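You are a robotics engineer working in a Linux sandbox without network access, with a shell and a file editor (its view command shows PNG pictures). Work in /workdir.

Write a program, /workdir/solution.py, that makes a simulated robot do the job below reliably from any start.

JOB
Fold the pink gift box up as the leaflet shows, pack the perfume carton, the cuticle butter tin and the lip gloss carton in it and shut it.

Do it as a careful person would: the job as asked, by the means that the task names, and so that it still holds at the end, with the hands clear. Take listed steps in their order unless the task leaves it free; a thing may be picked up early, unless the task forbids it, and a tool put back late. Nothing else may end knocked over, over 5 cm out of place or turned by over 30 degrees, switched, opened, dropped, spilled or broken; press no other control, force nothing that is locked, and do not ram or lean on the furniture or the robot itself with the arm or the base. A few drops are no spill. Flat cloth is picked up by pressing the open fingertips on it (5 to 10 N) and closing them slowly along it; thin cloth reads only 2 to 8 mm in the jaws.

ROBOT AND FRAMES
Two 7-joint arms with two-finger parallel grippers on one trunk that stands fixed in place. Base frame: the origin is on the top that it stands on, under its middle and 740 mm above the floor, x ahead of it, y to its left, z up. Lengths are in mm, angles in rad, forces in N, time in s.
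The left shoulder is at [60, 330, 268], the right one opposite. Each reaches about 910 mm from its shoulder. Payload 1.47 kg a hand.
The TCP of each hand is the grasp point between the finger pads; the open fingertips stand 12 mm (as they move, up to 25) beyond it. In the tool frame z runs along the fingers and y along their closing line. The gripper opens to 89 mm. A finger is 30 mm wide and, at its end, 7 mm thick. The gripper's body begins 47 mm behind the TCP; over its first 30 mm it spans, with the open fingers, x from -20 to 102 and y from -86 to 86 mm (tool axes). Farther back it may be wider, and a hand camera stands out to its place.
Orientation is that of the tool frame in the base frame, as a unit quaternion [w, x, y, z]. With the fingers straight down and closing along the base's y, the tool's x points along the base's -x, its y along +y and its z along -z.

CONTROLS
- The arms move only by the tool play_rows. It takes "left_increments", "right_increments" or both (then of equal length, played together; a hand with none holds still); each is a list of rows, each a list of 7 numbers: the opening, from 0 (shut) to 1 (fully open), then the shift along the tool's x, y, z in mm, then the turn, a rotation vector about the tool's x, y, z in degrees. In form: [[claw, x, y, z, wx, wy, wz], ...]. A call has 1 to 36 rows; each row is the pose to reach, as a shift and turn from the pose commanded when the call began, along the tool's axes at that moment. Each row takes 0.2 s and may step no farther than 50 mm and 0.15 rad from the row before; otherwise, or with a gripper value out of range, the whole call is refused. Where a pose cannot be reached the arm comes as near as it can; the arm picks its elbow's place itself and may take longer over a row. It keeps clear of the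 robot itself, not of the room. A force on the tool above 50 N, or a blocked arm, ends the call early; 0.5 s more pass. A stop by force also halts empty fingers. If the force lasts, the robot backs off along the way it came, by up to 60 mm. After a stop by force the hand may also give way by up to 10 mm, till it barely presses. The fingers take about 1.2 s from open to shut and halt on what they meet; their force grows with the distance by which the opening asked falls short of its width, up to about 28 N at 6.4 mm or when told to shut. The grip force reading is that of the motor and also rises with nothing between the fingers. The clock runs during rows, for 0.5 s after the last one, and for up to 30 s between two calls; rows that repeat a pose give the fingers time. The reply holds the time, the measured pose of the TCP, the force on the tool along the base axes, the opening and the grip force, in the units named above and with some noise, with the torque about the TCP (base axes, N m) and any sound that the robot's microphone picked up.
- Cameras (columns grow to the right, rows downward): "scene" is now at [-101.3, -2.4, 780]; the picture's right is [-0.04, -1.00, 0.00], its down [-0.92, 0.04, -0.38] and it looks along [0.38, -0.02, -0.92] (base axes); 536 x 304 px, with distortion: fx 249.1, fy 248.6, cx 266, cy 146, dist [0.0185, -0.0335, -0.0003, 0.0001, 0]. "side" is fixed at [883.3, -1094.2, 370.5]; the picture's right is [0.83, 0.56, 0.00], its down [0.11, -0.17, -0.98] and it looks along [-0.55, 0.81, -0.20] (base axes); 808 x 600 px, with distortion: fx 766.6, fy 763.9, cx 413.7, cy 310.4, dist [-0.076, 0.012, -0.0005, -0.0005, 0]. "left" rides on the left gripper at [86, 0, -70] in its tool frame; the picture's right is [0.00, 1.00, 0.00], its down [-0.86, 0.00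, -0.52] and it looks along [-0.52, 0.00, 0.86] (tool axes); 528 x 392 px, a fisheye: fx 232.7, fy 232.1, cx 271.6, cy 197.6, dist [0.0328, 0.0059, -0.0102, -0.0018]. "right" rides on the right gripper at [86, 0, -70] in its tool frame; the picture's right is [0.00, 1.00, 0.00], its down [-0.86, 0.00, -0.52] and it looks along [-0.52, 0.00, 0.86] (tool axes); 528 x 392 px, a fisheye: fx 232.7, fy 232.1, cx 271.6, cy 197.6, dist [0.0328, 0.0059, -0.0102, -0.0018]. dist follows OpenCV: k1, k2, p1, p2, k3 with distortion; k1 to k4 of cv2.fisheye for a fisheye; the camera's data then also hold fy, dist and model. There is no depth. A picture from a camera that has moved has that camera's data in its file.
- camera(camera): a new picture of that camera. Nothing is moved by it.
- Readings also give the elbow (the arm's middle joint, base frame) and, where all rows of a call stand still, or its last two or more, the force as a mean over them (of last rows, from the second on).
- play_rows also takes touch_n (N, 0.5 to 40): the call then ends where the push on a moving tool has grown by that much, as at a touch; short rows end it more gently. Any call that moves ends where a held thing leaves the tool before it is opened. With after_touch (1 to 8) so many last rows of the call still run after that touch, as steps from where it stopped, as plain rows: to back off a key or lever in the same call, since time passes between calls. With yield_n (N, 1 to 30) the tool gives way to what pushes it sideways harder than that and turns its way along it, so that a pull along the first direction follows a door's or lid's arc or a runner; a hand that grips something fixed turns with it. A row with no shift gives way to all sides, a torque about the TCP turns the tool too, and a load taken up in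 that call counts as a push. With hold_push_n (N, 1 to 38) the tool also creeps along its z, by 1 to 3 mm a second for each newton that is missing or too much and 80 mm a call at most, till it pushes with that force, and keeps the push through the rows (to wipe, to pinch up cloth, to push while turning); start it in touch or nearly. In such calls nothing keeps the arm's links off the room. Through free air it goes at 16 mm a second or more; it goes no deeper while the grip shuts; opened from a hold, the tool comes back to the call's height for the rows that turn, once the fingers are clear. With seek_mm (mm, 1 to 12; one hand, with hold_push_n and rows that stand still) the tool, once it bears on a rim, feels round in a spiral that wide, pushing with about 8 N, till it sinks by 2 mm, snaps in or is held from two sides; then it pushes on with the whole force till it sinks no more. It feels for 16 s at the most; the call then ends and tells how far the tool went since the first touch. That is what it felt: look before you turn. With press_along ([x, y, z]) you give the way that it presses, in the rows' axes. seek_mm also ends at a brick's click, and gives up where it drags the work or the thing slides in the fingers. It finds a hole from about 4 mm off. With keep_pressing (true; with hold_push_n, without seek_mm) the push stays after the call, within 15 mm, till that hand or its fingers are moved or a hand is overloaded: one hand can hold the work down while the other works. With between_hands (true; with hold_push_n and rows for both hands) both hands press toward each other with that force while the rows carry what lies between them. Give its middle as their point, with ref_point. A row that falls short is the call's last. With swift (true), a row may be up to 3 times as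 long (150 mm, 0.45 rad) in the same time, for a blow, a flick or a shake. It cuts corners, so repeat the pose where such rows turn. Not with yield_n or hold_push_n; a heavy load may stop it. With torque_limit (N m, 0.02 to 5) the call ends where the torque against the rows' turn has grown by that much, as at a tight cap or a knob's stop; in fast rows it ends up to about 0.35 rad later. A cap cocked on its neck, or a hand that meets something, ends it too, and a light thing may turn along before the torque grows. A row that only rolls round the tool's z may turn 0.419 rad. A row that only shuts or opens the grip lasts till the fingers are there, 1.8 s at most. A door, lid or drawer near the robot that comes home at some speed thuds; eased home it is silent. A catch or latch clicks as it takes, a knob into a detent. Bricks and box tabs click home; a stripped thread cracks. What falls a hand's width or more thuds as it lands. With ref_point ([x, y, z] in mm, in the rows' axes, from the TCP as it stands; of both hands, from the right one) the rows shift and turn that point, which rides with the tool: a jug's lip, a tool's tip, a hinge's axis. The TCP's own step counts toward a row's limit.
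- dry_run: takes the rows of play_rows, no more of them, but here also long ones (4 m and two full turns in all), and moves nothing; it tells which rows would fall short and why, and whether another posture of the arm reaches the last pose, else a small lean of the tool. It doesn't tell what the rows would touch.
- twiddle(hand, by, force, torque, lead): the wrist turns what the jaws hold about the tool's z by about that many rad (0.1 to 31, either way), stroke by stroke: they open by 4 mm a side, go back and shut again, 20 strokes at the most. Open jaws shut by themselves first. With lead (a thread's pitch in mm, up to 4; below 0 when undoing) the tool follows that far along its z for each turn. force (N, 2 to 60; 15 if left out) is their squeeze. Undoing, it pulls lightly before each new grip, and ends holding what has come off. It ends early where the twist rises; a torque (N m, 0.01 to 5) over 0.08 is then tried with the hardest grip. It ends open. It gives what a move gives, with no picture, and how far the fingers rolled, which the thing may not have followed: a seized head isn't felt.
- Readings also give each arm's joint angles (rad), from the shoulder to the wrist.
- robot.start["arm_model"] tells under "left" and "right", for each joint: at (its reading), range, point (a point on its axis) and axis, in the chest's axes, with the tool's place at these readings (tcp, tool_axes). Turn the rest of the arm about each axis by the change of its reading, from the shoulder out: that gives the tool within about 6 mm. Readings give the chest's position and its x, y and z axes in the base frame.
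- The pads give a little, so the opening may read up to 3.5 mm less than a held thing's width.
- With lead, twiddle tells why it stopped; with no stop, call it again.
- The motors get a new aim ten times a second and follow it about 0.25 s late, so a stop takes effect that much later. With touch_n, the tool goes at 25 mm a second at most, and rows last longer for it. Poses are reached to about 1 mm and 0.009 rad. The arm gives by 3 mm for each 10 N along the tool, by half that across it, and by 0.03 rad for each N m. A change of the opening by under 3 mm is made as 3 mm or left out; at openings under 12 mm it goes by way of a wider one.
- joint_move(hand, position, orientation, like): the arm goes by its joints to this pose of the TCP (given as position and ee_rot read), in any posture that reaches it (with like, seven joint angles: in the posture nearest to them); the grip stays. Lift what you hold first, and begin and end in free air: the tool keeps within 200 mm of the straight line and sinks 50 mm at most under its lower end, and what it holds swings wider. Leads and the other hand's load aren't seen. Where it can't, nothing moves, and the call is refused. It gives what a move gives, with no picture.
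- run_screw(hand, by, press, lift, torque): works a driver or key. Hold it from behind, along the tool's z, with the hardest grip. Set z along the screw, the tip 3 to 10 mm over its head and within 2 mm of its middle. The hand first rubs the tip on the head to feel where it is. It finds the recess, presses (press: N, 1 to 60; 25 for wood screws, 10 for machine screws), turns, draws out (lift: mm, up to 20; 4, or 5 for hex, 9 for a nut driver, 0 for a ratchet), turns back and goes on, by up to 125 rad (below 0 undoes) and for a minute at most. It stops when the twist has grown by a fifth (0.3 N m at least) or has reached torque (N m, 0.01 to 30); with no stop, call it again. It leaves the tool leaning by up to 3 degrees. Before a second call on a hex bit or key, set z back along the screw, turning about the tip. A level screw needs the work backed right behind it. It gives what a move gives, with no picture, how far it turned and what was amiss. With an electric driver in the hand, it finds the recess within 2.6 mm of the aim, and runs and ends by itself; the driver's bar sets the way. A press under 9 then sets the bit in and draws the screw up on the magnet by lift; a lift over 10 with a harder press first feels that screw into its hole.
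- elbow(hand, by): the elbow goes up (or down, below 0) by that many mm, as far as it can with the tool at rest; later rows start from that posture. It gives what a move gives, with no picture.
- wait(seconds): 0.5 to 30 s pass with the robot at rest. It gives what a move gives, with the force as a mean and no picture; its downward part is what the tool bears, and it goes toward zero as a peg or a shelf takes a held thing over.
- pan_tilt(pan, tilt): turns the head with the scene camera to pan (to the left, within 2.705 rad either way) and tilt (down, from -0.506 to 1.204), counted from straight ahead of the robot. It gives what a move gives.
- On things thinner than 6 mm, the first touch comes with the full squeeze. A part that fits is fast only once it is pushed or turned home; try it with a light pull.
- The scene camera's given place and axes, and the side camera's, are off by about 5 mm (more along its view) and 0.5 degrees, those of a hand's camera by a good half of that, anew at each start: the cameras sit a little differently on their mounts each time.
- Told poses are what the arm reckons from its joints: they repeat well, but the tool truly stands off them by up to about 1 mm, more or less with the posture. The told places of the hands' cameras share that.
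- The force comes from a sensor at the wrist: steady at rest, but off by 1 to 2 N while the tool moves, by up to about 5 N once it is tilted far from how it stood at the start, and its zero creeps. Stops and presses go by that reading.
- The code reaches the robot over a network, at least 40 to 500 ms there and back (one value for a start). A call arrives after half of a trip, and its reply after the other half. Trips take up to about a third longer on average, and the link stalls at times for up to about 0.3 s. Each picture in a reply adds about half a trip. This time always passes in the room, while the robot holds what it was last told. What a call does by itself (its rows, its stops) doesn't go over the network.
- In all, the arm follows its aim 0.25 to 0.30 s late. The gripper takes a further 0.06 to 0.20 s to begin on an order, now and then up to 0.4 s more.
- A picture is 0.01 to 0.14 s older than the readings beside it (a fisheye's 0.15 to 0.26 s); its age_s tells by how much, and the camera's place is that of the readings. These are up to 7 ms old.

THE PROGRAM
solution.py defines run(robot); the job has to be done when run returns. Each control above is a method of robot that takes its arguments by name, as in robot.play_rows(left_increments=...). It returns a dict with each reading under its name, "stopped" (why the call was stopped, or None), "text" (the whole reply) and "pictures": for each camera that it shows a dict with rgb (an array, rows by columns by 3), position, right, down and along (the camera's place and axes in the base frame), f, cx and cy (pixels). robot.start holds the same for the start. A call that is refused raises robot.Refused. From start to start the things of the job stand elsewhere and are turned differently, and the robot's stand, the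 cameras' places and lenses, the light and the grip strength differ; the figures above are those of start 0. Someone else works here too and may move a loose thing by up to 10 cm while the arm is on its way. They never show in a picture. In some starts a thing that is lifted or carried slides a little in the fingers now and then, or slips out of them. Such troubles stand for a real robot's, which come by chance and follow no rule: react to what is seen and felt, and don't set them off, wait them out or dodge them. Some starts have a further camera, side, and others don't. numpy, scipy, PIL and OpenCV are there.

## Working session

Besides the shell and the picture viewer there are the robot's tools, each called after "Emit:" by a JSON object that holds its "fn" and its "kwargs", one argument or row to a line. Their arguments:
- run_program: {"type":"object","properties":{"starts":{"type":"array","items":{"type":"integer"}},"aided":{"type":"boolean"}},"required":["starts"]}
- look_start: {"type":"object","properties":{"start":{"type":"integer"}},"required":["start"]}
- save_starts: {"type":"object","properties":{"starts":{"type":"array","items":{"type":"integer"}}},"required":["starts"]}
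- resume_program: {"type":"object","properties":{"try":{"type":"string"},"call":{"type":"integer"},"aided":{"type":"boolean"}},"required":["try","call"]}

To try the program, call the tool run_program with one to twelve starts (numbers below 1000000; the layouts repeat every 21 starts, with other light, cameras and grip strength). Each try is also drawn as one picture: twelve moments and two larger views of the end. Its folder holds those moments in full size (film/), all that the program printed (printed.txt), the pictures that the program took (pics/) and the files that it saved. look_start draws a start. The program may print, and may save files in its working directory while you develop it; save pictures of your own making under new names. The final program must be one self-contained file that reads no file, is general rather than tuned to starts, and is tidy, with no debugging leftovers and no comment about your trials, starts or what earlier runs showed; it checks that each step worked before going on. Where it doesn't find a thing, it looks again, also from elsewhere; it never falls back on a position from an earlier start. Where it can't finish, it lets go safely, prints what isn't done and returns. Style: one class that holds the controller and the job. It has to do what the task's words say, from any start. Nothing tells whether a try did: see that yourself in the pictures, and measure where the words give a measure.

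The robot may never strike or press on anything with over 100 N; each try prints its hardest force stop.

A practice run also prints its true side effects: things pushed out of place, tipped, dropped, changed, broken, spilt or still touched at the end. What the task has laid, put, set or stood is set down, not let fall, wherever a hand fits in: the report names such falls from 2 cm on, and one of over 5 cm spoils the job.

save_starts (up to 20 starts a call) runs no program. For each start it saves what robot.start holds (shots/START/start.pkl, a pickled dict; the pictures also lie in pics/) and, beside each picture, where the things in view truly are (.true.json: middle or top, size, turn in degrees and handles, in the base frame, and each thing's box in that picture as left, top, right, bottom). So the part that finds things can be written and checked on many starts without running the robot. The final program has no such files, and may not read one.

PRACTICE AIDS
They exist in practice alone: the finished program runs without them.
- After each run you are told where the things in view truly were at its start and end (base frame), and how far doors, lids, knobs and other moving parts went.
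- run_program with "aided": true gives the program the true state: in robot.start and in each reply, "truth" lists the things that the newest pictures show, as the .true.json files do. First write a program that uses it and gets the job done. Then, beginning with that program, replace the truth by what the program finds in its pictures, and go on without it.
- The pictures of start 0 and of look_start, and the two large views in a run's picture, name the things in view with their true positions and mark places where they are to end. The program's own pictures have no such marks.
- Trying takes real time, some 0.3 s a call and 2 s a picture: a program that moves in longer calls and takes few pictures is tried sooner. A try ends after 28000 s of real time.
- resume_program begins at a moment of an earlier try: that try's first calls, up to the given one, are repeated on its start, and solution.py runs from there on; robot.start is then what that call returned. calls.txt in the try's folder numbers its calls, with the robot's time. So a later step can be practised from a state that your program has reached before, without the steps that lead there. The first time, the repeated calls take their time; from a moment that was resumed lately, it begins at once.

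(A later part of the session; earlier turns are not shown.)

```bash
cd /workdir; cat src/a_base.py src/a_bb_vision.py src/a_c_class.py
```

```text
"""Folds the pink gift box, packs the three presents and shuts the lid.

Box frame: u runs along the floor's long side, v from the front wall to the lid, z up. Lengths are in mm and
angles in degrees. Every step is a set of hand poses in that frame; a planner picks the hands and the place on
the table where the step can be done, and the box is looked at before and after it.
"""
import contextlib
import functools
import itertools
import re
from collections import Counter, namedtuple

import cv2
import numpy as np
from scipy.linalg import block_diag
from scipy.ndimage import grey_erosion, map_coordinates
from scipy.spatial.transform import Rotation

Pose = namedtuple('Pose', 'p R o')  # TCP position, tool axes, opening
Solid = namedtuple('Solid', 'thickness points outs plates')
Fit = namedtuple('Fit', 'state mounts covariance share latest count')  # shares of the outline in sight that were found

X, Y, Z = np.eye(3)
HANDS = ('left', 'right')
CAMERAS = (*HANDS, 'scene')
OTHER = {'left': 'right', 'right': 'left'}
SHOULDER = {'left': np.array([60., 330, 268]), 'right': np.array([60., -330, 268])}
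WORKPLACE = np.array([350., 0, 20])  # the middle of the area in which both hands work well
UPPER_ARM, FOREARM, WRIST_BACK, WRIST_ASIDE = 297.7, 351.2, 247., 76.
OPEN = 88.7
CARD = 3.
INSIDE = np.array([86., 53, 63])  # half the length and width of the room in the box, and its height
LEAFLET, SLOPE = (420., 305.5), 60.2  # width and length of the leaning board, and its slope
TABLE, TRAY = (1220., 810.), (240., 130.)
EDGE_NOISE, MODEL_NOISE = 1.3, 1.2  # how far a seen edge may be off, in pixels, and a reckoned one, in mm

# The presents: their size and their way into the box. Each station of that way has the present's u and v, its height
# over the floor, its tilt toward the box's middle and its twist.
Present = namedtuple('Present', 'length width height way')
PRESENTS = {
    'perfume carton': Present(70, 36, 18, ((-24, 0, 80, 8, 0), (-26, 2, 14, 12, 0), (-30, 6, 4, 14, 0), (-52, 10, 3, 15, 0))),
    'cuticle butter tin': Present(47, 47, 17, ((17, 6, 80, 3, 0), (18, 14, 14, 3, 0), (18, 16, 4, 3, 0), (3, 22, 3, 0, 0))),
    'lip gloss carton': Present(95, 20, 17, ((14, -4, 80, 4, 45), (14, -4, 29, 4, 45), (36, 0, 29, 10, 0), (54, 0, 26, 14, 0),
                                             (54, 2, 4, 14, 0), (55, 9, 3, 14, 0))),
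}

# Spots where open fingertips press on the flat blank to drag it, and to twist it (on small panels, which turn
# easily), and the share of the fingertips' way and turn that the blank follows.
DRAG_SPOTS = np.array([(0, 0, 0), (0, 85, 0), (0, 160, 0)], float)
TWIST_SPOTS = np.array([(u, v, 0) for u in (114, -114) for v in (130, 42, -42)], float)
DRAG_SHARE, TWIST_SHARE = .65, .34

# Places (x, y, yaw) of the box that the planner tries, and the cost from which it takes them all to be equally bad.
STEPS, LATTICE, CEILING = np.array([20., 20, 15]), (36, 51), 12.
PLACES = np.indices((*LATTICE, 24)).reshape(3, -1).T * STEPS + [-60, -500, 0]

# Balls (x, y, z, radius) round the camera post, and round the room that an arm takes up over its own foot.
POST = np.array([(0, 0, 25, 52), (28, 0, 55, 48), (60, 0, 100, 32), (0, 0, 100, 40), (-85, 0, 100, 40)]
                + [(15 - .23 * z, 0, z, 30) for z in range(160, 800, 55)], float)
COLUMN = {hand: np.array([(*SHOULDER[hand][:2], z, 62 if z < 200 else 100) for z in range(30, 600, 70)])
          for hand in HANDS}

# The least and the ample clearance of an arm, each with the shortfall that costs 1: to the walls, the leaflet, the
# post, its own foot, the other arm's foot and the tray, and on its way also to the table, the box, the other hand and its arm.
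CLEARANCES = np.array([(14, 3, 55, 45), (30, 15, 90, 90), (25, 11, 75, 75), (45, 10, 75, 75), (30, 15, 90, 90), (15, 8, 0, 90),
                       (45, 10, 0, 90), (25, 10, 0, 90), (30, 10, 70, 75), (55, 10, 95, 75)], float)


def _panels():
    """Panels of the blank, parents first: name -> (parent, point on the crease, way out from it, outline)."""
    def span(u, v0, v1):
        return [(-u, v0), (u, v0), (u, v1), (-u, v1)]
    panels = {
        'floor': (None, (0, 0), (0, 0), span(93.3, -54, 54)),
        'front': ('floor', (0, -54), (0, -1), span(90, -117, -54)),
        'back': ('floor', (0, 54), (0, 1), span(90, 54, 117)),
        'lid': ('back', (0, 117), (0, 1), span(82, 117, 221.4)),
        'tuck': ('lid', (0, 221.4), (0, 1), span(82, 221.4, 278)),
    }
    ear = [(90, 57), (139, 57), (139, 98), (120, 113), (90, 113)]
    sides = {
        'front ear': ('front', 90, [(u, -v) for u, v in ear]),
        'back ear': ('back', 90, ear),
        'outer': ('floor', 93.3, [(93.3, -54), (156.3, -54), (156.3, 54), (93.3, 54)]),
        'top': ('outer', 156.3, [(156.3, -51), (163.3, -51), (163.3, 51), (156.3, 51)]),
        'inner': ('top', 163.3, [(163.3, -51), (225, -48), (225, 48), (163.3, 51)]),
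        'wing': ('lid', 82, [(82, 120), (103, 128), (124, 148), (139, 175), (139, 198), (82, 217)]),
    }
    for side in (1, -1):
        for name, (parent, crease, outline) in sides.items():
            parent = (parent, side) if parent in sides else parent
            panels[name, side] = (parent, (side * crease, 0), (side, 0), [(side * u, v) for u, v in outline])
    return panels


PANELS = _panels()
CREASES = list(PANELS)[1:]


class Failed(Exception):
    """The job cannot go on."""


class Blocked(Exception):
    """A move did not get where it was meant to."""


def dot(a, b):
    return np.einsum('...i,...i', a, b)


def cross(a, b):
    a, b = np.asarray(a), np.asarray(b)
    return a.take((1, 2, 0), -1) * b.take((2, 0, 1), -1) - a.take((2, 0, 1), -1) * b.take((1, 2, 0), -1)


def unit(v):
    v = np.asarray(v, float)
    return v / np.sqrt(dot(v, v) + 1e-18)[..., None]


def wrap(angle):
    return (angle + 180) % 360 - 180


def heading(v):
    return np.degrees(np.arctan2(v[..., 1], v[..., 0]))


def cos(angle):
    return np.cos(np.radians(angle))


def sin(angle):
    return np.sin(np.radians(angle))


def turn(axis, angle):
    """Matrix that turns about an axis, for one angle or for many."""
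    skew, angle = cross(np.eye(3), unit(axis)), np.asarray(angle)[..., None, None]
    return np.eye(3) + sin(angle) * skew + (1 - cos(angle)) * skew @ skew


def shortfall(value, wanted, scale):
    """Cost that grows as a clearance falls below what is wanted."""
    return (np.maximum(np.subtract(wanted, value), 0) / scale) ** 2


def risk(gap, wanted):
    """Cost of a gap: slight where it is ample, and steep below what is wanted."""
    return shortfall(gap, wanted, wanted / 2) + shortfall(gap, 3 * wanted, 3 * wanted)


def crowding(room, enough=np.inf):
    """Cost of the clearances in CLEARANCES' order. None needs to be more than `enough`."""
    least, steep, ample, gentle = CLEARANCES[:room.shape[-1]].T
    return (shortfall(room, np.minimum(least, enough), steep) + shortfall(room, np.minimum(ample, enough), gentle)).sum(-1)


def nearness(places, others, distance, angle):
    """For each place, about how many of the others lie within a distance and an angle of it."""
    apart = places[:, None] - np.reshape(others, (-1, 3))
    return np.exp(-np.sum((apart[..., :2] / distance) ** 2, -1) - (wrap(apart[..., 2]) / angle) ** 2).sum(1)


def aim(camera, lean=(0, 0)):
    """Axes of a tool that points down with its camera toward `camera`, its rear end leaning toward u and v."""
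    z = -unit([np.tan(np.radians(lean[0])), np.tan(np.radians(lean[1])), 1])
    x = np.array([camera[0], camera[1], 0.])
    x = unit(x - z * (x @ z))
    return np.column_stack([x, cross(z, x), z])


def reach(opening):
    """How far the fingertips stand beyond the TCP."""
    return np.sqrt(55 ** 2 - (opening / 2 - 8.9) ** 2) - 29.7


def tip_at(point, R, opening=0., x=0., y=0.):
    """Pose that brings the spot (x, y) of the fingertips' plane to `point`."""
    return Pose(np.asarray(point, float) - R @ [x, y, reach(opening)], R, opening)


def shifted(pose, by):
    return pose._replace(p=pose.p + by)


def backed(pose, distance):
    """A pose drawn back along its fingers."""
    return shifted(pose, -pose.R[..., 2] * distance)


def placed(pose, place):
    """A pose of the box frame in the base frame, for one place (x, y, yaw) of the box or for many."""
    place = np.asarray(place, float)
    B = turn(Z, place[..., 2])
    return Pose(B @ pose.p + place * [1, 1, 0], B @ pose.R, pose.o)


def spread(points, place):
    """Points of the box frame in the base frame, for one place of the box or for many."""
    place = np.asarray(place, float)
    return points @ np.swapaxes(turn(Z, place[..., 2]), -1, -2) + (place * [1, 1, 0])[..., None, :]


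def slid(places, spot, shift, twist):
    """Places of the box after it has been shifted, and twisted about one of its spots."""
    twisted = places + Z * twist
    return twisted + shift + (spread(spot[None], places) - spread(spot[None], twisted))[..., 0, :]


def panel_frames(folds):
    """Turn and shift that take each panel from the flat blank to its place at these crease angles."""
    frames = {None: (np.eye(3), np.zeros(3))}
    for name, (parent, crease, out, _) in PANELS.items():
        R, t = frames[parent]
        angle = folds.get(name, 0)
        if angle:
            hinge, fold = np.array([*crease, CARD / 2]), turn(cross([*out, 0], Z), angle)
            R, t = R @ fold, t + R @ (hinge - fold @ hinge)
        frames[name] = (R, t)
    return frames


def box_points(folds):
    """Corners, edge middles and middles of all panels."""
    points = []
    for name, (R, t) in panel_frames(folds).items():
        if name:
            corners = np.array([(u, v, CARD / 2) for u, v in PANELS[name][3]])
            points.append(np.vstack([corners, (corners + np.roll(corners, 1, 0)) / 2, corners.mean(0)]) @ R.T + t)
    points = np.vstack(points)
    return points[np.unique(np.round(points / 18), axis=0, return_index=True)[1]]


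def ramp(value, low, high):
    return np.clip((value - low) / (high - low), 0, 1)


def blur(image, width):
    return cv2.GaussianBlur(image, (0, 0), width)


def colours(rgb):
    """Maps that are about 1 where a picture shows a thing's colour, and about 0 round it.

    Tints are measured from those of the wood and of the grey things in the same picture, whatever the light.
    """
    r, g, b = channels = np.moveaxis(np.log(blur(rgb.astype(np.float32), .7) + 4), -1, 0)
    contrast = np.sqrt(np.square(np.gradient(channels, axis=(1, 2))).sum((0, 1)))
    pink, yellow = .92 * r - 1.3 * g + .38 * b, .38 * r + .54 * g - .92 * b
    bright = g > min(3.7, np.median(g))
    wooden = bright & (yellow > np.percentile(yellow[bright], 82))
    pink, light = pink - np.median(pink[wooden]), g - np.median(g[wooden])
    yellow = yellow - np.percentile(yellow[bright & (abs(pink) < .07)], 8)
    lit, plain = ramp(light, -1.9, -1.5), ramp(abs(pink), .16, .08)
    ripe, square = yellow / max(np.median(yellow[wooden]), .25), np.ones((61, 61))
    boxed = cv2.morphologyEx(cv2.morphologyEx(ramp(pink, .1, .18), cv2.MORPH_CLOSE, square), cv2.MORPH_OPEN, square)
    purple = np.minimum(ramp(-yellow - pink / 4, 0, .09), ramp(pink, .03, .17))
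    bluer = ramp(cv2.morphologyEx(blur(yellow, 1), cv2.MORPH_BLACKHAT, square[:35, :35]), .08, .18)
    glare = ramp(pink, .03, .1) * ((1 - boxed) * cv2.dilate(blur(purple, 2), square) + .45 * boxed * bluer * lit)
    maps = {
        'lit': lit,
        'edge': contrast / (contrast + .1),
        'pink': pink / .25 * lit,
        'wood': ramp(yellow + 2.5 * np.minimum(pink, 0), .08, .2) * plain * lit,
        'grey': 1 - yellow / .25,
        'table': np.maximum(np.clip(ripe, 0, 1) * plain, ramp(pink, .1, .18)) * lit,
        'perfume carton': ramp(light + .5 * boxed, -.4, .15) * ramp(yellow, 0, .07) * np.maximum(ramp(ripe, .8, .6), boxed) * plain,
        'cuticle butter tin': ramp(-pink + .07 * boxed, .1, .3),
        'lip gloss carton': np.maximum(purple, glare),
    }
    return {name: image.astype(np.float32) for name, image in maps.items()}


def project(view, points):
    """Pixels at which a camera sees points of the base frame. Those out of its sight come to lie off the picture."""
    x, y, z = np.moveaxis((points - view['position']) @ view['axes'], -1, 0)
    aside, k = np.hypot(x, y) + 1e-9, view['dist']
    angle = np.arctan2(aside, z)
    if view['model'] == 'fisheye':
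        radius = angle * np.polyval([k[3], k[2], k[1], k[0], 1], angle ** 2)
    else:
        radius = np.tan(np.minimum(angle, 1))
        radius = radius * np.polyval([k[4], k[1], k[0], 1], radius ** 2)
    pixels = np.stack([view['cx'] + view['f'] * radius * x / aside, view['cy'] + view['fy'] * radius * y / aside], -1)
    return np.where((angle < (1.04 if view['model'] == 'fisheye' else .92))[..., None], pixels, -9)


def sample(image, pixels):
    """Values of an image at a table of pixels; zero off the picture."""
    return cv2.remap(image, pixels.astype(np.float32), None, cv2.INTER_LINEAR)


def rectangle(length, width, corner=0.):
    """Outline of a rectangle with round corners."""
    return [(np.sign(cos(quarter)) * (length / 2 - corner) + corner * cos(quarter + by),
             np.sign(sin(quarter)) * (width / 2 - corner) + corner * sin(quarter + by))
            for quarter in (45, 135, 225, 315) for by in ((-45, -22.5, 0, 22.5, 45) if corner else (0,))]


def grid(xs, ys, z=0.):
    return np.array([(x, y, z) for x in xs for y in ys], float)


def solid(outlines, thickness, spacing):
    """Plates with these outlines: points along their rims, the way out at each, and the plate that each is on."""
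    rims = []
    for plate, outline in enumerate(outlines):
        corners = np.c_[outline, np.full(len(outline), thickness / 2)]
        for start, end in zip(corners, np.roll(corners, -1, 0)):
            out = unit(cross(end - start, Z))
            count = round(np.linalg.norm(end - start) / spacing)
            rims += [(start + (end - start) * (k + .5) / count, out * np.sign(out @ (start - corners.mean(0))), plate)
                     for k in range(count)]
    return Solid(thickness, *map(np.array, zip(*rims)))


def rim(shape, frames):
    R, t = frames
    return np.einsum('nij,nj->ni', R[shape.plates], shape.points) + t[shape.plates]


def covers(shape, frames, eye, rays, length=np.inf):
    """Which rays from `eye` meet a shape within so many times their length."""
    met = np.zeros(len(rays), bool)
    for plate, (R, t) in enumerate(zip(*frames)):
        start, ways = (eye - t) @ R, rays @ R + 1e-9
        far = (shape.thickness / 2 - start[2]) / ways[:, 2]
        own = shape.plates == plate
        beyond = (start + ways * far[:, None]) @ shape.outs[own].T - dot(shape.points[own], shape.outs[own])
        met |= (far > 0) & (far < length) & (beyond.max(1) < .5)
    return met


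def contour(shape, frames, eye):
    """The outline of a shape's faces as seen from `eye`: which rim points are on it, where, and the way across it."""
    R, middle = frames[0][shape.plates], rim(shape, frames)
    out, up, rays = np.einsum('nij,nj->ni', R, shape.outs), R[:, :, 2], unit(middle - eye)
    facing = dot(rays, up)
    below = (facing > 0) != (dot(rays, out) < 0) * (shape.thickness > CARD)
    points = middle + up * np.where(below, -.5, .5)[:, None] * shape.thickness
    across = unit(cross(rays, cross(up, out)))
    across *= np.sign(dot(across, out))[:, None]
    on = abs(facing) > .12
    for far in (3, 8):
        on &= ~covers(shape, frames, eye, points + far * across - eye)
    return on, points[on], across[on]


def hidden(eye, points, balls):
    """Which points lie behind one of the balls."""
    rays, centres = points - eye, balls[:, :3] - eye
    along = unit(rays) @ centres.T
    return ((dot(centres, centres) - along ** 2 < balls[:, 3] ** 2) & (along > 0)
            & (along < np.linalg.norm(rays, axis=1)[:, None])).any(1)


def framed(view, column, row):
    """Which pixels lie well within a camera's picture, and not where its own gripper may show."""
    aside = abs(column - view['cx'])
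    last = view['cy'] * 2 - 12 if view['name'] == 'scene' else np.where(aside > 175, 320, 222)
    return (row > 10) & (row < last) & (aside < view['cx'] - 20)


def in_sight(view, points):
    """Which points are in a camera's picture and not behind the robot."""
    return framed(view, *project(view, points).T) & ~hidden(view['position'], points, view['balls'])


def find_edges(view, colour, points, across, span):
    """By how many pixels the edge of a colour lies out across an expected outline, and how clear it is."""
    steps, rows = np.arange(-span - 8, span + 9), np.arange(len(points))
    pixel = np.linalg.norm(points - view['position'], axis=1)[:, None, None] / view['f']
    pixels = project(view, points[:, None] + across[:, None] * pixel * steps[:, None])
    values, lit = (sample(view['maps'][name], pixels) for name in (colour, 'lit'))

    def mean(profile, first, last):
        return np.mean([profile[:, 8 + k:9 + k + 2 * span] for k in range(first, last + 1)], 0)
    within, without = mean(values, -4, -2), mean(values, 2, 4)
    slope = np.minimum(mean(values, -2, -1), 1.2) - mean(values, 1, 2)
    clear = np.minimum(np.minimum(within, 1) - without, 1) * (mean(lit, 4, 8) > .8) * (mean(lit, -7, -3) > .8)
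    best = (clear + .5 * slope - .25 * (steps[8:-8] / span) ** 2).argmax(1)
    share = (mean(values, -2, 2) - mean(values, 3, 4)) / np.maximum(mean(values, -4, -3) - mean(values, 3, 4), .2)
    return steps[best + 8] + np.clip(5 * share[rows, best] - 2.5, -1.5, 1.5), ramp(clear[rows, best], .25, .5)


def search(views, marks, centre, distance, yaws, cell, allowed=None):
    """Place within `distance` of `centre` at which a thing's marks agree best with the pictures, and how well.

    Each set of marks has points of the thing, a function that scores a picture's colours from -1 to 1, and a weight.
    `allowed` tells which spots of the table come into question.
    """
    cells = int(distance / cell)
    margin = int(max(np.linalg.norm(points[:, :2], axis=1).max() for points, *_ in marks) / cell) + 2
    line = np.arange(-cells - margin, cells + margin + 1) * cell
    plane = np.stack(np.meshgrid(line + centre[0], line + centre[1], 0., indexing='ij'), -1)[:, :, 0]
    totals = np.zeros((len(yaws), 2 * cells + 1, 2 * cells + 1), np.float32)
    for points, score, weight in marks:
        levels = np.round(points[:, 2] / cell) * cell
        images = [score(view['maps']) for view in views]
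        for level in np.unique(levels):
            chosen = points[levels == level]
            seen = np.array([sample(image, project(view, plane + Z * chosen[:, 2].mean())) for view, image in zip(views, images)])
            mean = seen.sum(0) / np.maximum(np.minimum(2 * abs(seen), 1).sum(0), 1) * weight / len(points)
            for total, yaw in zip(totals, yaws):
                for i, j in np.round(spread(chosen, (0, 0, yaw))[:, :2] / cell).astype(int) + margin:
                    total += mean[i:i + 2 * cells + 1, j:j + 2 * cells + 1]
    if allowed:
        totals -= 9 * ~allowed(plane[margin:-margin, margin:-margin])
    k, i, j = np.unravel_index(totals.argmax(), totals.shape)
    return np.array([centre[0] + (i - cells) * cell, centre[1] + (j - cells) * cell, yaws[k]], float), totals.max()


def box_frames(state):
    """Turns and shifts of all panels, for a state made of the box's place and its crease angles."""
    frames = panel_frames(dict(zip(CREASES, state[3:])))
    return (turn(Z, state[2]) @ np.array([frames[name][0] for name in PANELS]),
            spread(np.array([frames[name][1] for name in PANELS]), state[:3]))


def lying(height=0., slope=0.):
    """Function that gives the frame of a single plate for its place."""
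    return lambda place: ((turn(Z, place[2]) @ turn(X, slope))[None], np.array([[place[0], place[1], height]]))


def present_shape(present):
    """The top of a present, and the function that gives its frame."""
    outline = rectangle(present.length, present.width, present.width / 2 * (present.length == present.width))
    return solid([outline], 0, 4), lying(4 + present.height)


BLANK = solid([outline for *_, outline in PANELS.values()], CARD, 9)
BOARD = solid([np.array(rectangle(*LEAFLET)) + [0, LEAFLET[1] / 2]], 1, 12)


class Packer:
    def __init__(self, robot):
        self.robot = robot
        self.reading = robot.start
        self.goal = {hand: self.measured(hand) for hand in HANDS}
        self.busy = set()  # hands that hold something
        self.folds = dict.fromkeys(PANELS, 0.)
        self.place = self.table = self.leaflet = self.tray = None
        self.way_home = []  # places through which the leaflet goes back to where it stood, once it has been moved
        self.reserved = []  # places of the leaflet that the box has to keep off
        self.presents, self.hints = {}, {}  # name -> where it has been seen, and where it should be once it has been handled
        self.picked = None  # the hand that has a present, and the pose in which it took it
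        self.packing_sides = (1, -1)
        self.creased, self.locked = set(), set()  # sides whose ridge has been bent, and whose tabs are home
        self.clicks = 0
        self.anchor = None  # tells the box's place from the pose of a hand that has clamped it
        self.shunned = []  # places of the box where the present step has gone wrong
        self.tried = Counter()  # how often in that step a hand or a grip has been tried in vain
        self.caution = 0  # further room to leave round the arms, once one of them has brushed something
        self.doubts = {}  # crease -> by how much its angle may be off until the next look
        self.mounts = np.zeros(6 * len(CAMERAS))  # shift and turn of each camera on its mount
        self.mount_doubt = np.diag(np.repeat([3, .4, 3, .4, 6, .6], 3) ** 2)
        self.lenses = {}  # each hand's camera in the frame of its tool
        for hand in HANDS:
            view, tool = self.view(hand, robot.start['pictures'][hand]), self.goal[hand]
            self.lenses[hand] = {**view, 'position': (view['told'] - tool.p) @ tool.R, 'axes': tool.R.T @ view['axes']}
```

```bash
cd /workdir; cat src/b_move.py src/d_see.py
```

```text
    # ---- Moving the hands

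    def measured(self, hand):
        w, x, y, z = self.reading[hand + '_ee_rot']
        return Pose(np.array(self.reading[hand + '_position']), Rotation.from_quat([x, y, z, w]).as_matrix(),
                    min(self.reading[hand + '_opening'], OPEN))

    def force(self, hand):
        return np.array(self.reading[hand + '_wrist_force'])

    def call(self, control, **arguments):
        try:
            reply = getattr(self.robot, control)(**arguments)
        except self.robot.Refused as refusal:
            raise Blocked(str(refusal))
        if 'left_position' in reply:
            self.reading = reply
        self.clicks += str(reply.get('heard')).count('click')
        self.caution = min(self.caution + 5 * ('leant on' in reply['text']), 20)
        return reply

    def wait(self, seconds):
        self.call('wait', seconds=seconds)

    def move(self, hand, *poses, step=40., rest=0, **options):
        """Go through poses of the base frame. Returns why the move stopped early, or None."""
        rows, last = [], self.goal[hand]
        for pose in poses:
            swing = Rotation.from_matrix(last.R.T @ pose.R).as_rotvec()
            count = int(np.ceil(max(np.linalg.norm(pose.p - last.p) / step, np.linalg.norm(swing) / .13, 1e-3)))
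            rows += [Pose(last.p + (pose.p - last.p) * part, last.R @ Rotation.from_rotvec(swing * part).as_matrix(),
                          pose.o) for part in np.arange(1, count + 1) / count]
            last = pose
        rows += [last] * rest
        while rows:
            stopped, done = self.play(hand, rows[:36], options)
            if stopped and 'held thing' not in stopped:
                return stopped
            rows = rows[done:]
            if stopped and rows:
                return self.move(hand, *rows, step=step, **options)
        return None

    def play(self, hand, rows, options):
        """Play one call's rows and keep track of the pose that the arm is then commanded to."""
        start = self.goal[hand]
        increments = [[row.o / OPEN, *start.R.T @ (row.p - start.p),
                       *np.degrees(Rotation.from_matrix(start.R.T @ row.R).as_rotvec())] for row in rows]
        reply = self.call('play_rows', **{hand + '_increments': np.array(increments).tolist()}, **options)
        stopped, now = reply['stopped'], self.measured(hand)
        short = 'out of reach' in reply['text']
        touched = bool(stopped) and 'as much as was asked' in stopped
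        row = re.match(r'stopped in row (\d+)', stopped or '')
        if touched and row and 'hold_push_n' not in options:
            before, after = ([start] + rows)[int(row[1]) - 1:int(row[1]) + 1]
            way = unit(after.p - before.p)
            self.goal[hand] = after._replace(p=before.p + way * ((now.p - before.p) @ way))
        elif stopped or short:
            self.goal[hand] = now._replace(o=rows[int(row[1]) - 1].o if row else rows[-1].o)
        else:
            self.goal[hand] = rows[-1]._replace(p=now.p) if 'hold_push_n' in options else rows[-1]
        if short or stopped and not touched and 'held thing' not in stopped:
            raise Blocked(stopped or f'the {hand} hand fell short')
        return stopped, int(row[1]) if row else len(rows)

    def settle(self, hand):
        """In free air the commanded pose is taken to be the measured one, so that small errors do not add up."""
        self.goal[hand] = self.measured(hand)._replace(o=self.goal[hand].o)

    def grip(self, hand, opening):
        self.move(hand, self.goal[hand]._replace(o=opening), rest=1)

    def follow(self, hand, poses, **options):
        """Go through poses of the box frame."""
        if self.anchor:
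            self.place = self.anchor()
        return self.move(hand, *(placed(pose, self.place) for pose in poses), **options)

    def touch(self, hand, way, force=2.5):
        """Move slowly by `way` until the hand touches something."""
        if not self.move(hand, shifted(self.goal[hand], way), step=1.5, touch_n=force):
            raise Blocked(f'the {hand} hand found nothing to touch')

    def give(self, hand):
        """Matrix that turns a force on the tool into the distance by which the arm gives."""
        out = unit((self.goal[hand].p - SHOULDER[hand]) * [1, 1, 0])
        axes = np.column_stack([out, cross(Z, out), Z])
        return axes @ np.linalg.inv([[1.9, 0, -1], [0, 1.9, 0], [-1, 0, 2.8]]) @ axes.T

    def load(self, hand, wanted, zero):
        """Press on what the hand touches until the force on it is `wanted` more than `zero`."""
        for _ in range(3):
            missing = wanted + zero - self.force(hand)
            if np.linalg.norm(missing) < 2:
                break
            self.move(hand, shifted(self.goal[hand], -.85 * self.give(hand) @ missing), step=4, rest=1)

    def press(self, hand, force):
        """Come down on what is under the fingertips and keep pressing on it."""
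        self.touch(hand, -Z * 18)
        way = unit(-self.give(hand) @ Z)
        self.busy.add(hand)
        self.move(hand, self.goal[hand], rest=10, hold_push_n=float(force * -way[2]), keep_pressing=True,
                  press_along=(self.goal[hand].R.T @ way).tolist())

    def withdraw(self, hand, distance=75.):
        """Draw the hand back along its fingers."""
        self.move(hand, backed(self.goal[hand], distance), rest=1)
        self.settle(hand)
        self.busy.discard(hand)

    def travel(self, hand, pose, then=(), cargo=()):
        """Go through free air to a pose of the base frame.

        The other hand, if it is free, first makes room for that way, for the poses that follow and for the balls
        `cargo` round what they will move.
        """
        other = OTHER[hand]
        for last in (False, True):
            clear = other in self.busy
            if not clear:
                arms = self.posture(hand, self.stack([pose, *then, *self.route(hand, pose, None, 3)[0]]))[0]
                needed = np.vstack([*arms[:1 + len(then)], *cargo])
                if min(self.gap(balls, self.arm(other)) for balls in (needed, *arms)) < 75:
                    self.stand_aside(other, needed, np.vstack(arms))
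                clear = self.gap(arms[:1 + len(then)], self.arm(other)).min() > 25
            route, cost = self.route(hand, pose, self.measured(other)) if clear else (None, np.inf)
            if last or cost < 4:
                return self.fly(hand, route, cost)
            # The arms are in each other's way, so this one backs off first.
            self.stand_aside(hand, *[self.arm(other)] * 2, shun=self.measured(other).p)

    def square_up(self, hand):
        """The upper arm's roll drifts from move to move. Bring it back to the posture that the planner reckons with."""
        joints = np.array(self.reading[hand + '_joint angles'])
        if abs(joints[2]) > .3 and self.arm_cost(hand, self.measured(hand))[0] < 3:
            joints[[0, 2]] += np.array([1, -1]) * joints[2]
            with contextlib.suppress(Blocked):
                self.call('joint_move', hand=hand, position=self.reading[hand + '_position'],
                          orientation=self.reading[hand + '_ee_rot'], like=joints.tolist())
            self.settle(hand)
            self.note('square', hand, joints, self.reading[hand + '_joint angles'])

    def fly(self, hand, route, cost):
        self.note('plan', 'route', hand, float(cost))
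        if cost > 9:
            raise Blocked(f'there is no free way for the {hand} hand')
        self.move(hand, *route, step=25 if self.picked else 45, rest=1)
        self.settle(hand)
        self.square_up(hand)
        if np.linalg.norm(self.goal[hand].p - route[-1].p) > .7:
            self.move(hand, route[-1], rest=1)
            self.settle(hand)

    # ---- Seeing

    def mounted(self, view, mounts):
        """A view with its camera shifted and turned on its mount."""
        axes = np.column_stack([view[key] for key in ('right', 'down', 'along')])
        shift, swing = mounts.reshape(-1, 2, 3)[CAMERAS.index(view['name'])]
        return {**view, 'position': view['told'] + axes @ shift,
                'axes': axes @ Rotation.from_rotvec(np.radians(swing)).as_matrix()}

    @staticmethod
    def blinds(camera, arms):
        """Of the balls round the post and both arms, those that may hide things from a camera."""
        return np.vstack([POST[:None if camera in HANDS else 10], *(arms[hand][16 * (hand == camera):] for hand in HANDS)])

    def view(self, camera, picture=None):
        picture = picture or self.call('camera', camera=camera)['pictures'][camera]
        balls = self.blinds(camera, {hand: self.arm(hand) for hand in HANDS})
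        return self.mounted({**picture, 'name': camera, 'told': np.array(picture['position']),
                             'maps': colours(picture['rgb']), 'balls': balls}, self.mounts)

    @staticmethod
    def slopes(shape, frames, state):
        """How a shape's rims move with each number of its state."""
        here = rim(shape, frames(state))
        return np.array([(rim(shape, frames(state + .1 * step)) - here) * 10 for step in np.eye(len(state))])

    def unhidden(self, view, points):
        """Which points a camera has in sight, and not behind a part of the box."""
        return in_sight(view, points) & ~covers(BLANK, box_frames(self.box_state()), view['position'], points - view['position'], .98)

    def sight_lines(self, view, shape, frames, slopes):
        """The points of an outline that a camera has in sight, the way across it at each, how far they move that
        way with the shape's state and the cameras' mounts, and the size of a pixel there."""
        on, points, across = contour(shape, frames, view['position'])
        seen = self.unhidden(view, points) if shape is not BLANK and self.locked else in_sight(view, points)
        points, across, rays = points[seen], across[seen], points[seen] - view['position']
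        mounts = np.zeros((len(points), len(CAMERAS), 6))
        mounts[:, CAMERAS.index(view['name'])] = -np.c_[across @ view['axes'], np.radians(cross(rays, across)) @ view['axes']]
        rates = np.c_[dot(slopes[:, on][:, seen], across).T, mounts.reshape(len(points), 6 * len(CAMERAS))]
        return points, across, rates, np.linalg.norm(rays, axis=1) / view['f']

    def fit(self, views, shape, frames, colour, state, doubt, expected=None):
        """Adjust the state of a shape until its outline lies on the edges of a colour in the pictures.

        `expected` and `doubt` are the mean and the spread of what was known before.
        """
        count = len(state)
        expected = np.r_[state if expected is None else expected, self.mounts]
        state = np.r_[state, self.mounts]
        known = np.linalg.inv(block_diag(np.diag(np.square(doubt)), self.mount_doubt))
        for span in (16, 12, 8, 6, 4, 4, 4):
            now, slopes = frames(state[:count]), self.slopes(shape, frames, state[:count])
            rows = []
            for view in (self.mounted(view, state[count:]) for view in views):
                points, across, rates, pixel = self.sight_lines(view, shape, now, slopes)
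                offsets, clear = find_edges(view, colour, points, across, span) if len(points) else (pixel, pixel)
                rows.append(np.c_[rates, offsets * pixel, clear, np.hypot(pixel * max(span / 3, EDGE_NOISE), MODEL_NOISE)])
            latest, rows = len(rows[-1]), np.vstack(rows)
            rates, (offsets, clear, noise), step = rows[:, :-3], rows[:, -3:].T, np.zeros(len(state))
            for scale in (3, 2, 1.3, 1, 1):
                weights = clear / (1 + ((offsets - rates @ step) / scale / noise) ** 2) ** 2 / noise ** 2
                covariance = np.linalg.inv(known + rates.T * weights @ rates)
                step = covariance @ (rates.T @ (weights * offsets) + known @ (expected - state))
            state = state + step
        found = (clear > .5) & (abs(offsets - rates @ step) < noise)
        return Fit(state[:count], state[count:], covariance, found.sum() / (len(found) + 4),
                   found[len(found) - latest:].sum() / (latest + 4), len(found))

    def viewpoints(self, hand, centre):
        """Poses of a hand, beginning with the one that it has, from which its camera may see a spot on the table."""
        poses = [self.goal[hand]]
        for bearing, (out, height, lean), roll in itertools.product(
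                range(0, 360, 30), ((50, 200, 0), (70, 320, 0), (170, 270, 10), (260, 230, 25), (150, 430, 0), (280, 400, 15)),
                (-70, 0, 70)):
            away = np.array([cos(bearing), sin(bearing), 0])
            R = aim((cos(bearing + roll), sin(bearing + roll)), away * lean)
            poses.append(Pose(centre * [1, 1, 0] + away * out + Z * height - R @ self.lenses[hand]['position'], R, poses[0].o))
        return poses

    def best_view(self, shape, frames, state, covariance, wanted, taken):
        """Go where a hand's camera best brings the doubt about a shape down to what is wanted, and take a picture."""
        now, slopes, known = frames(state), self.slopes(shape, frames, state), np.linalg.inv(covariance)
        options = []
        for hand in set(HANDS) - self.busy:
            poses, lens = self.viewpoints(hand, rim(shape, now).mean(0)), self.lenses[hand]
            stack = self.stack(poses)
            costs, balls = self.arm_cost(hand, stack)
            costs += shortfall(self.gap(balls[:, :-4], self.card(10)), 45, 15)
            costs += .3 + np.linalg.norm(stack.p - stack.p[0], axis=1) / 800 + (1 - stack.R[:, :, 0] @ stack.R[0, :, 0]) / 8
            other = {OTHER[hand]: self.arm(OTHER[hand])}
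            costs += np.minimum(shortfall(self.gap(balls, other[OTHER[hand]]), 75, 50), 1)
            costs[0] = 0
            for k in np.argsort(costs)[:90]:
                eye = poses[k].p + poses[k].R @ lens['position']
                if costs[k] > 3 or any(view['name'] == hand and np.linalg.norm(view['told'] - eye) < 70 for view in taken):
                    continue
                view = {**lens, 'position': eye, 'axes': poses[k].R @ lens['axes'],
                        'balls': self.blinds(hand, {hand: balls[k], **other})}
                *_, rates, pixel = self.sight_lines(view, shape, now, slopes)
                after = np.linalg.inv(known + rates.T * (.5 / np.hypot(pixel * EDGE_NOISE, MODEL_NOISE) ** 2) @ rates)
                excess = np.log(np.maximum(np.sqrt(np.diag(after)) / wanted, .8) / .8).sum()
                options.append((excess + .5 * costs[k], k, hand, poses[k]))
        for _, k, hand, pose in sorted(options, key=lambda option: option[:3])[:4]:
            with contextlib.suppress(Blocked):
                if k:
                    self.travel(hand, pose)
                return self.view(hand)
        return self.view('scene')

    def scan_creases(self, views, state, expected, doubt):
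        """Try all angles for the creases in much doubt, and keep those at which the box covers the most pink."""
        sights, centre = [], rim(BLANK, box_frames(state)).mean(0)
        for view in views:
            ahead = unit(centre - view['position'])
            right = unit(cross(ahead, view['axes'][:, 1]))
            points = centre + grid(*[np.sinh(np.linspace(-1.5, 1.5, 70)) * 170] * 2) @ [right, cross(ahead, right), Z]
            points = points[in_sight(view, points)]
            if len(points):
                score = (2 * ramp(view['maps']['pink'], .25, .55) - 1) * view['maps']['lit']
                sights.append((view['position'], points - view['position'], sample(score, project(view, points[None]))[0]))

        def merit(trial):
            frames = box_frames(trial)
            return (sum(score[covers(BLANK, frames, eye, rays)].sum() for eye, rays, score in sights)
                    - 6 * np.log1p(((trial - expected) / doubt) ** 2).sum())
        loose = [k for k in range(3, len(state)) if doubt[k] >= 8]
        for k in loose * min(len(loose), 2):
            angles = np.r_[state[k], expected[k], np.arange(-32, 113, 8)]
            state = max((np.where(np.arange(len(state)) == k, angle, state) for angle in angles), key=merit)
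        return state

    def box_state(self):
        return np.r_[self.place, [self.folds[name] for name in CREASES]]

    def expect(self, changes):
        """Note the angle to which each of some creases is being brought, and by how much it may miss that."""
        for name, (angle, doubt) in changes.items():
            self.folds[name] = self.folds[name] if angle is None else angle
            self.doubts[name] = max(doubt, self.doubts.get(name, 0))

    def play_in(self, crease):
        """By how much a crease may move while it is left alone."""
        firm = self.locked and crease in ('front', 'back') or crease[1] in self.locked and crease[0] != 'wing'
        return .05 if firm else .2 if abs(self.folds[crease]) < 3 else 1.5

    def look(self, within=.7, calibrate=False):
        """Find the box's place and the creases that are in doubt, from as many viewpoints as that takes.

        While the blank is flat, its pictures also tell how the cameras sit on their mounts.
        """
        expected = state = self.box_state()
        doubt = np.r_[30, 30, 15, [self.doubts.get(name, self.play_in(name)) for name in CREASES]]
        wanted = np.r_[within, within, within / 2, np.where(doubt[3:] > 4, 1.5, np.inf),
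                       np.tile([.7, .7, .7, .15, .15, .15], 2) if calibrate else [np.inf] * 12, [np.inf] * 6]
        covariance, views = block_diag(np.diag(doubt ** 2), self.mount_doubt), []

        def attempt(pictures, anew):
            place = self.search_box(pictures, state, 150, state[2] + np.arange(-48, 49, 6))[0] if anew else state[:3]
            mean = np.r_[place, expected[3:]]
            start = self.scan_creases(pictures, np.r_[place, state[3:]], mean, doubt)
            return pictures, self.fit(pictures, BLANK, box_frames, 'pink', start, doubt, mean)
        for _ in range(8):
            views.append(self.best_view(BLANK, box_frames, state, covariance, wanted, views))
            fits = [attempt(views, False)]
            if fits[0][1].latest < .6:  # The box may have been moved, even since the picture before.
                fits += [attempt(views[first:], True) for first in {0, len(views) - 1}]
            kept, fit = max(fits, key=lambda option: option[1].latest + .15 * (len(option[0]) == len(views)))
            self.note('view', views[-1]['name'], fit)
            if fit.share > .45:
                gain = np.log(np.maximum(np.diag(covariance) / wanted ** 2, 1)
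                              / np.maximum(np.diag(fit.covariance) / wanted ** 2, 1)).sum()
                views, state, covariance = kept, fit.state, fit.covariance
                self.place = state[:3]
                settled = (np.diag(covariance) < wanted ** 2).all() and len(views) > (doubt[3:].max() >= 8)
                if fit.latest > .5 and (settled or gain < .5 and len(views) > 2):
                    break
        if fit.share <= .45:
            raise Failed('the box cannot be made out')
        self.note('looked', views, expected, doubt, fit)
        self.folds.update(zip(CREASES, state[3:]))
        self.doubts = {}
        if abs(state[3:]).max() < 1:
            self.mounts, self.mount_doubt = fit.mounts, covariance[len(state):, len(state):]

    def find_table(self, views):
        """The table's top is an oblong with wood just inside its edges and none just outside. The blank lies in front."""
        shape = solid([rectangle(*TABLE)], 1, 25)
        marks = [(shape.points * [1, 1, 0] - way * 28 * shape.outs, lambda maps, way=way: way * (2 * maps['table'] - 1), 1)
                 for way in (1, -1)]
        found, score = search(views, marks, self.place, 560, np.arange(0, 180, 1.5), 16)
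        self.table = self.fit(views, shape, lying(-1), 'table', found, (20, 20, 2)).state
        self.table[2] += 180 * (self.local(self.place * [1, 1, 0], self.table)[1] > 0)
        return score

    def find_leaflet(self, views):
        """The leaflet is a leaning board with pink drawings on white. It stands back from the table's front and faces it."""
        width, length = LEAFLET

        def drawings(maps):
            ink = ramp(maps['pink'], .3, .7)
            return np.minimum(blur(ink, 5), blur((1 - ink) * (1 - maps['wood']) * maps['lit'], 5)) * 4 - maps['wood']
        board = grid(np.linspace(-.47, .47, 12) * width, np.linspace(.04, .8, 8) * length) @ turn(X, SLOPE).T
        around = np.vstack([grid(np.linspace(-.5, .5, 12) * width, [-12]),
                            grid([-width / 2 - 15, width / 2 + 15], np.linspace(0, 200, 6)) @ turn(X, SLOPE).T])
        marks = [(board, drawings, 1), (around, lambda maps: maps['wood'], .4)]
        found, score = search(views, marks, self.table, TABLE[0] / 2, self.table[2] + np.arange(-30, 31, 3), 10,
                              lambda spots: (self.off_edges(spots) > 190) & (self.local(spots, self.table)[..., 1] > -100))
        return self.fit(views, BOARD, lying(0, SLOPE), 'grey', found, (12, 12, 3)), score

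    def locate_leaflet(self):
        covariance, views = block_diag(np.diag([400., 400, 25]), self.mount_doubt), []
        self.call('pan_tilt', pan=float(np.radians(heading(self.leaflet))), tilt=1.)
        for _ in range(3):
            views.append(self.view('scene'))
            for _ in range(2):
                views.append(self.best_view(BOARD, lying(0, SLOPE), self.leaflet, covariance, np.r_[.3, .3, .1, [np.inf] * 18], views))
            fit = max(self.fit(views, BOARD, lying(0, SLOPE), 'grey', self.leaflet, (20, 20, 5)), self.find_leaflet(views)[0],
                      key=lambda fit: fit.share)
            if fit.share > .35:
                self.leaflet = fit.state
                self.note('leaflet', fit.share, views)
                return self.leaflet
            self.note('leaflet', fit.share, views)
        raise Failed('the leaflet cannot be made out')

    def find_tray(self, views):
        """The tray is a grey oblong on the wood, with teal and purple on it."""
        def colourful(maps):
            return blur(ramp(np.maximum(maps['cuticle butter tin'], maps['lip gloss carton']), .4, .8), 2)

        def bare(maps):
            return 1 - 2 * maps['wood'] - 2 * ramp(maps['pink'], .4, .7) * ramp(maps['lip gloss carton'], .4, .2)
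        length, width = TRAY
        face = grid(np.linspace(-.45, .45, 8) * length, np.linspace(-.43, .43, 4) * width, 8)
        around = solid([rectangle(length + 28, width + 28)], 0, 25).points
        marks = [(face, bare, .8), (around, lambda maps: maps['wood'], 1.3),
                 (grid(np.linspace(-.42, .42, 15) * length, [0], 20), colourful, 1)]
        found, score = search(views, marks, self.table, TABLE[0] / 2 + 60, np.arange(0, 180, 6), 8,
                              lambda spots: self.off_edges(spots) > 50)
        return self.fit(views, solid([rectangle(length, width, 16)], 10, 10), lying(), 'grey', found, (10, 10, 5)), score

    def find_room(self, views):
        """Find the table, the leaflet and the tray. Returns how well each was seen."""
        score = self.find_table(views)
        fits, scores = zip(self.find_leaflet(views), self.find_tray(views))
        self.leaflet, self.tray = (fit.state for fit in fits)
        return score, *scores

    def search_box(self, views, centre, distance, yaws):
        def pink(maps):
            return ramp(maps['pink'], .25, .55) - maps['wood']
        frames = box_frames(np.r_[0, 0, 0, [self.folds[name] for name in CREASES]])
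        within = rim(BLANK._replace(points=BLANK.points - 8 * BLANK.outs), frames)[::2]
        around = rim(BLANK._replace(points=BLANK.points + 10 * BLANK.outs), frames)
        around = around[(around[:, 2] < 9) & ~covers(BLANK, frames, Z * 1e4, around - Z * 1e4)][::2]
        marks = [(within, pink, 1), (around, lambda maps: -pink(maps), len(around) / len(within))]
        return search(views, marks[:1 + (len(around) > 0)], centre, distance, yaws, 8)

    def sight(self, name, view, centre, distance, share=.5):
        """Look within a distance of `centre` for a present's colour, framed by the edges of its top.

        Its place is noted if it is there and if that share of its outline is in sight.
        """
        present = PRESENTS[name]
        shape, frames = present_shape(present)
        top, oblong = rim(shape, frames(np.zeros(3))), present.length > present.width
        face, ring = np.vstack([top - 4 * shape.outs, top * [.5, .3, 1]]), top + 7 * shape.outs
        rows, columns = np.indices(view['rgb'].shape[:2])
        tint = view['maps'][name] * framed(view, columns, rows)
        marks = [(face[::2], lambda maps: tint, 1), (ring[::2], lambda maps: -tint, .8),
                 (top[::2], lambda maps: cv2.dilate(maps['edge'], np.ones((5, 5))), 1)]
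        place, _ = search([view], marks, centre, distance, np.arange(0, 180, 6 if oblong else 180), 3)

        def shown(points):
            """Those of the present's points that are in sight, and not just past the edge of something in front of them."""
            world = spread(points, place)
            return points[self.unhidden(view, world) & self.unhidden(view, world + 12 * unit((view['position'] - world) * [1, 1, 0]))]
        for span in (20, 20, 5):
            outline = self.local(spread(top, place), self.place)
            if (abs(outline.mean(0)) < INSIDE).all():  # It cannot reach through the walls of the box.
                place = place - turn(Z, self.place[2]) @ (np.maximum(outline.max(0) - INSIDE, 0) + np.minimum(outline.min(0) + INSIDE, 0))
            rays = spread(ring, place) - view['position']  # The present's own flanks may show its colour too.
            beside = ring[~np.any([covers(shape, lying(z)(place), view['position'], rays) for z in range(1, 18, 4)], 0)]
            marks = [(shown(top), lambda maps: maps['edge'], 1), (shown(face), lambda maps: tint, .5),
                     (beside[in_sight(view, spread(beside, place))], lambda maps: -tint, .7)]
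            if len(marks[0][0]) < share * len(top) or not all(len(points) for points, *_ in marks):
                self.note('sight', name, place, 0, *np.zeros((3, 1)), view)
                return False
            place, merit = search([view], marks, place, span, place[2] + np.arange(-9, 10, 1.5) * oblong, 1)
        edges, within, without = (sample(score(view['maps']), project(view, spread(points, place)[None])) for points, score, _ in marks)
        self.note('sight', name, place, merit, edges[0], within[0], -without[0], view)
        there = np.mean(edges > .45) > .92 and within.mean() > .25 - 3 * without.mean()
        if there:
            self.presents[name] = place
        return there

    def locate(self, name):
        """Look for a present where it should be, then on the tray, in the box and between the two, then all round."""
        shape, frames = present_shape(PRESENTS[name])
        covariance = block_diag(np.diag([400., 400, 100]), self.mount_doubt)
        wanted, taken = np.r_[.6, .6, [np.inf] * 19], []
        last, between = self.hints.get(name, self.tray), (self.tray + self.place) / 2
        around = [between + shift for shift in grid((-220, 220), (-220, 220))]
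        for place in (last, last, self.tray, self.place, between, *around):
            taken.append(self.best_view(shape, frames, place, covariance, wanted, taken))
            for other in PRESENTS:
                self.sight(other, taken[-1], place, 220, .6 if other == name else .9)
            if name in self.presents:
                return
        raise Failed(f'the {name} cannot be found')

    def survey(self):
        """Find the table, the leaflet, the tray and the blank. If one is not seen, the arms move and look again."""
        views = [self.view(camera, self.reading['pictures'][camera]) for camera in CAMERAS]
        for attempt in range(4):
            for pan in np.radians([-140, -70, 0, 70, 140]):
                self.call('pan_tilt', pan=pan, tilt=1.2)
                views.append(self.view('scene'))
            self.place, score = self.search_box(views, (100, 0), 560, np.arange(0, 360, 6))
            scores = [score, *self.find_room(views)]
            self.note('survey', scores, views)
            if np.all(np.greater(scores, (.55, .4, .6 - .07 * attempt, 1.95 - .12 * attempt))):
                break
            for hand in HANDS:
                self.stand_aside(hand, *[self.arm(OTHER[hand])] * 2, shun=self.goal[hand].p)
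                views.append(self.view(hand))
        else:
            raise Failed('the blank, the leaflet or the tray of presents cannot be found')
        self.place = self.fit(views, BLANK, box_frames, 'pink', self.box_state(), [20, 20, 8] + [.1] * len(CREASES)).state[:3]
        self.call('pan_tilt', pan=float(np.radians(heading(self.place - [-160, 0, 0]))), tilt=1.1)
        self.look(calibrate=True)
        self.find_room([self.mounted(view, self.mounts) for view in views])
```

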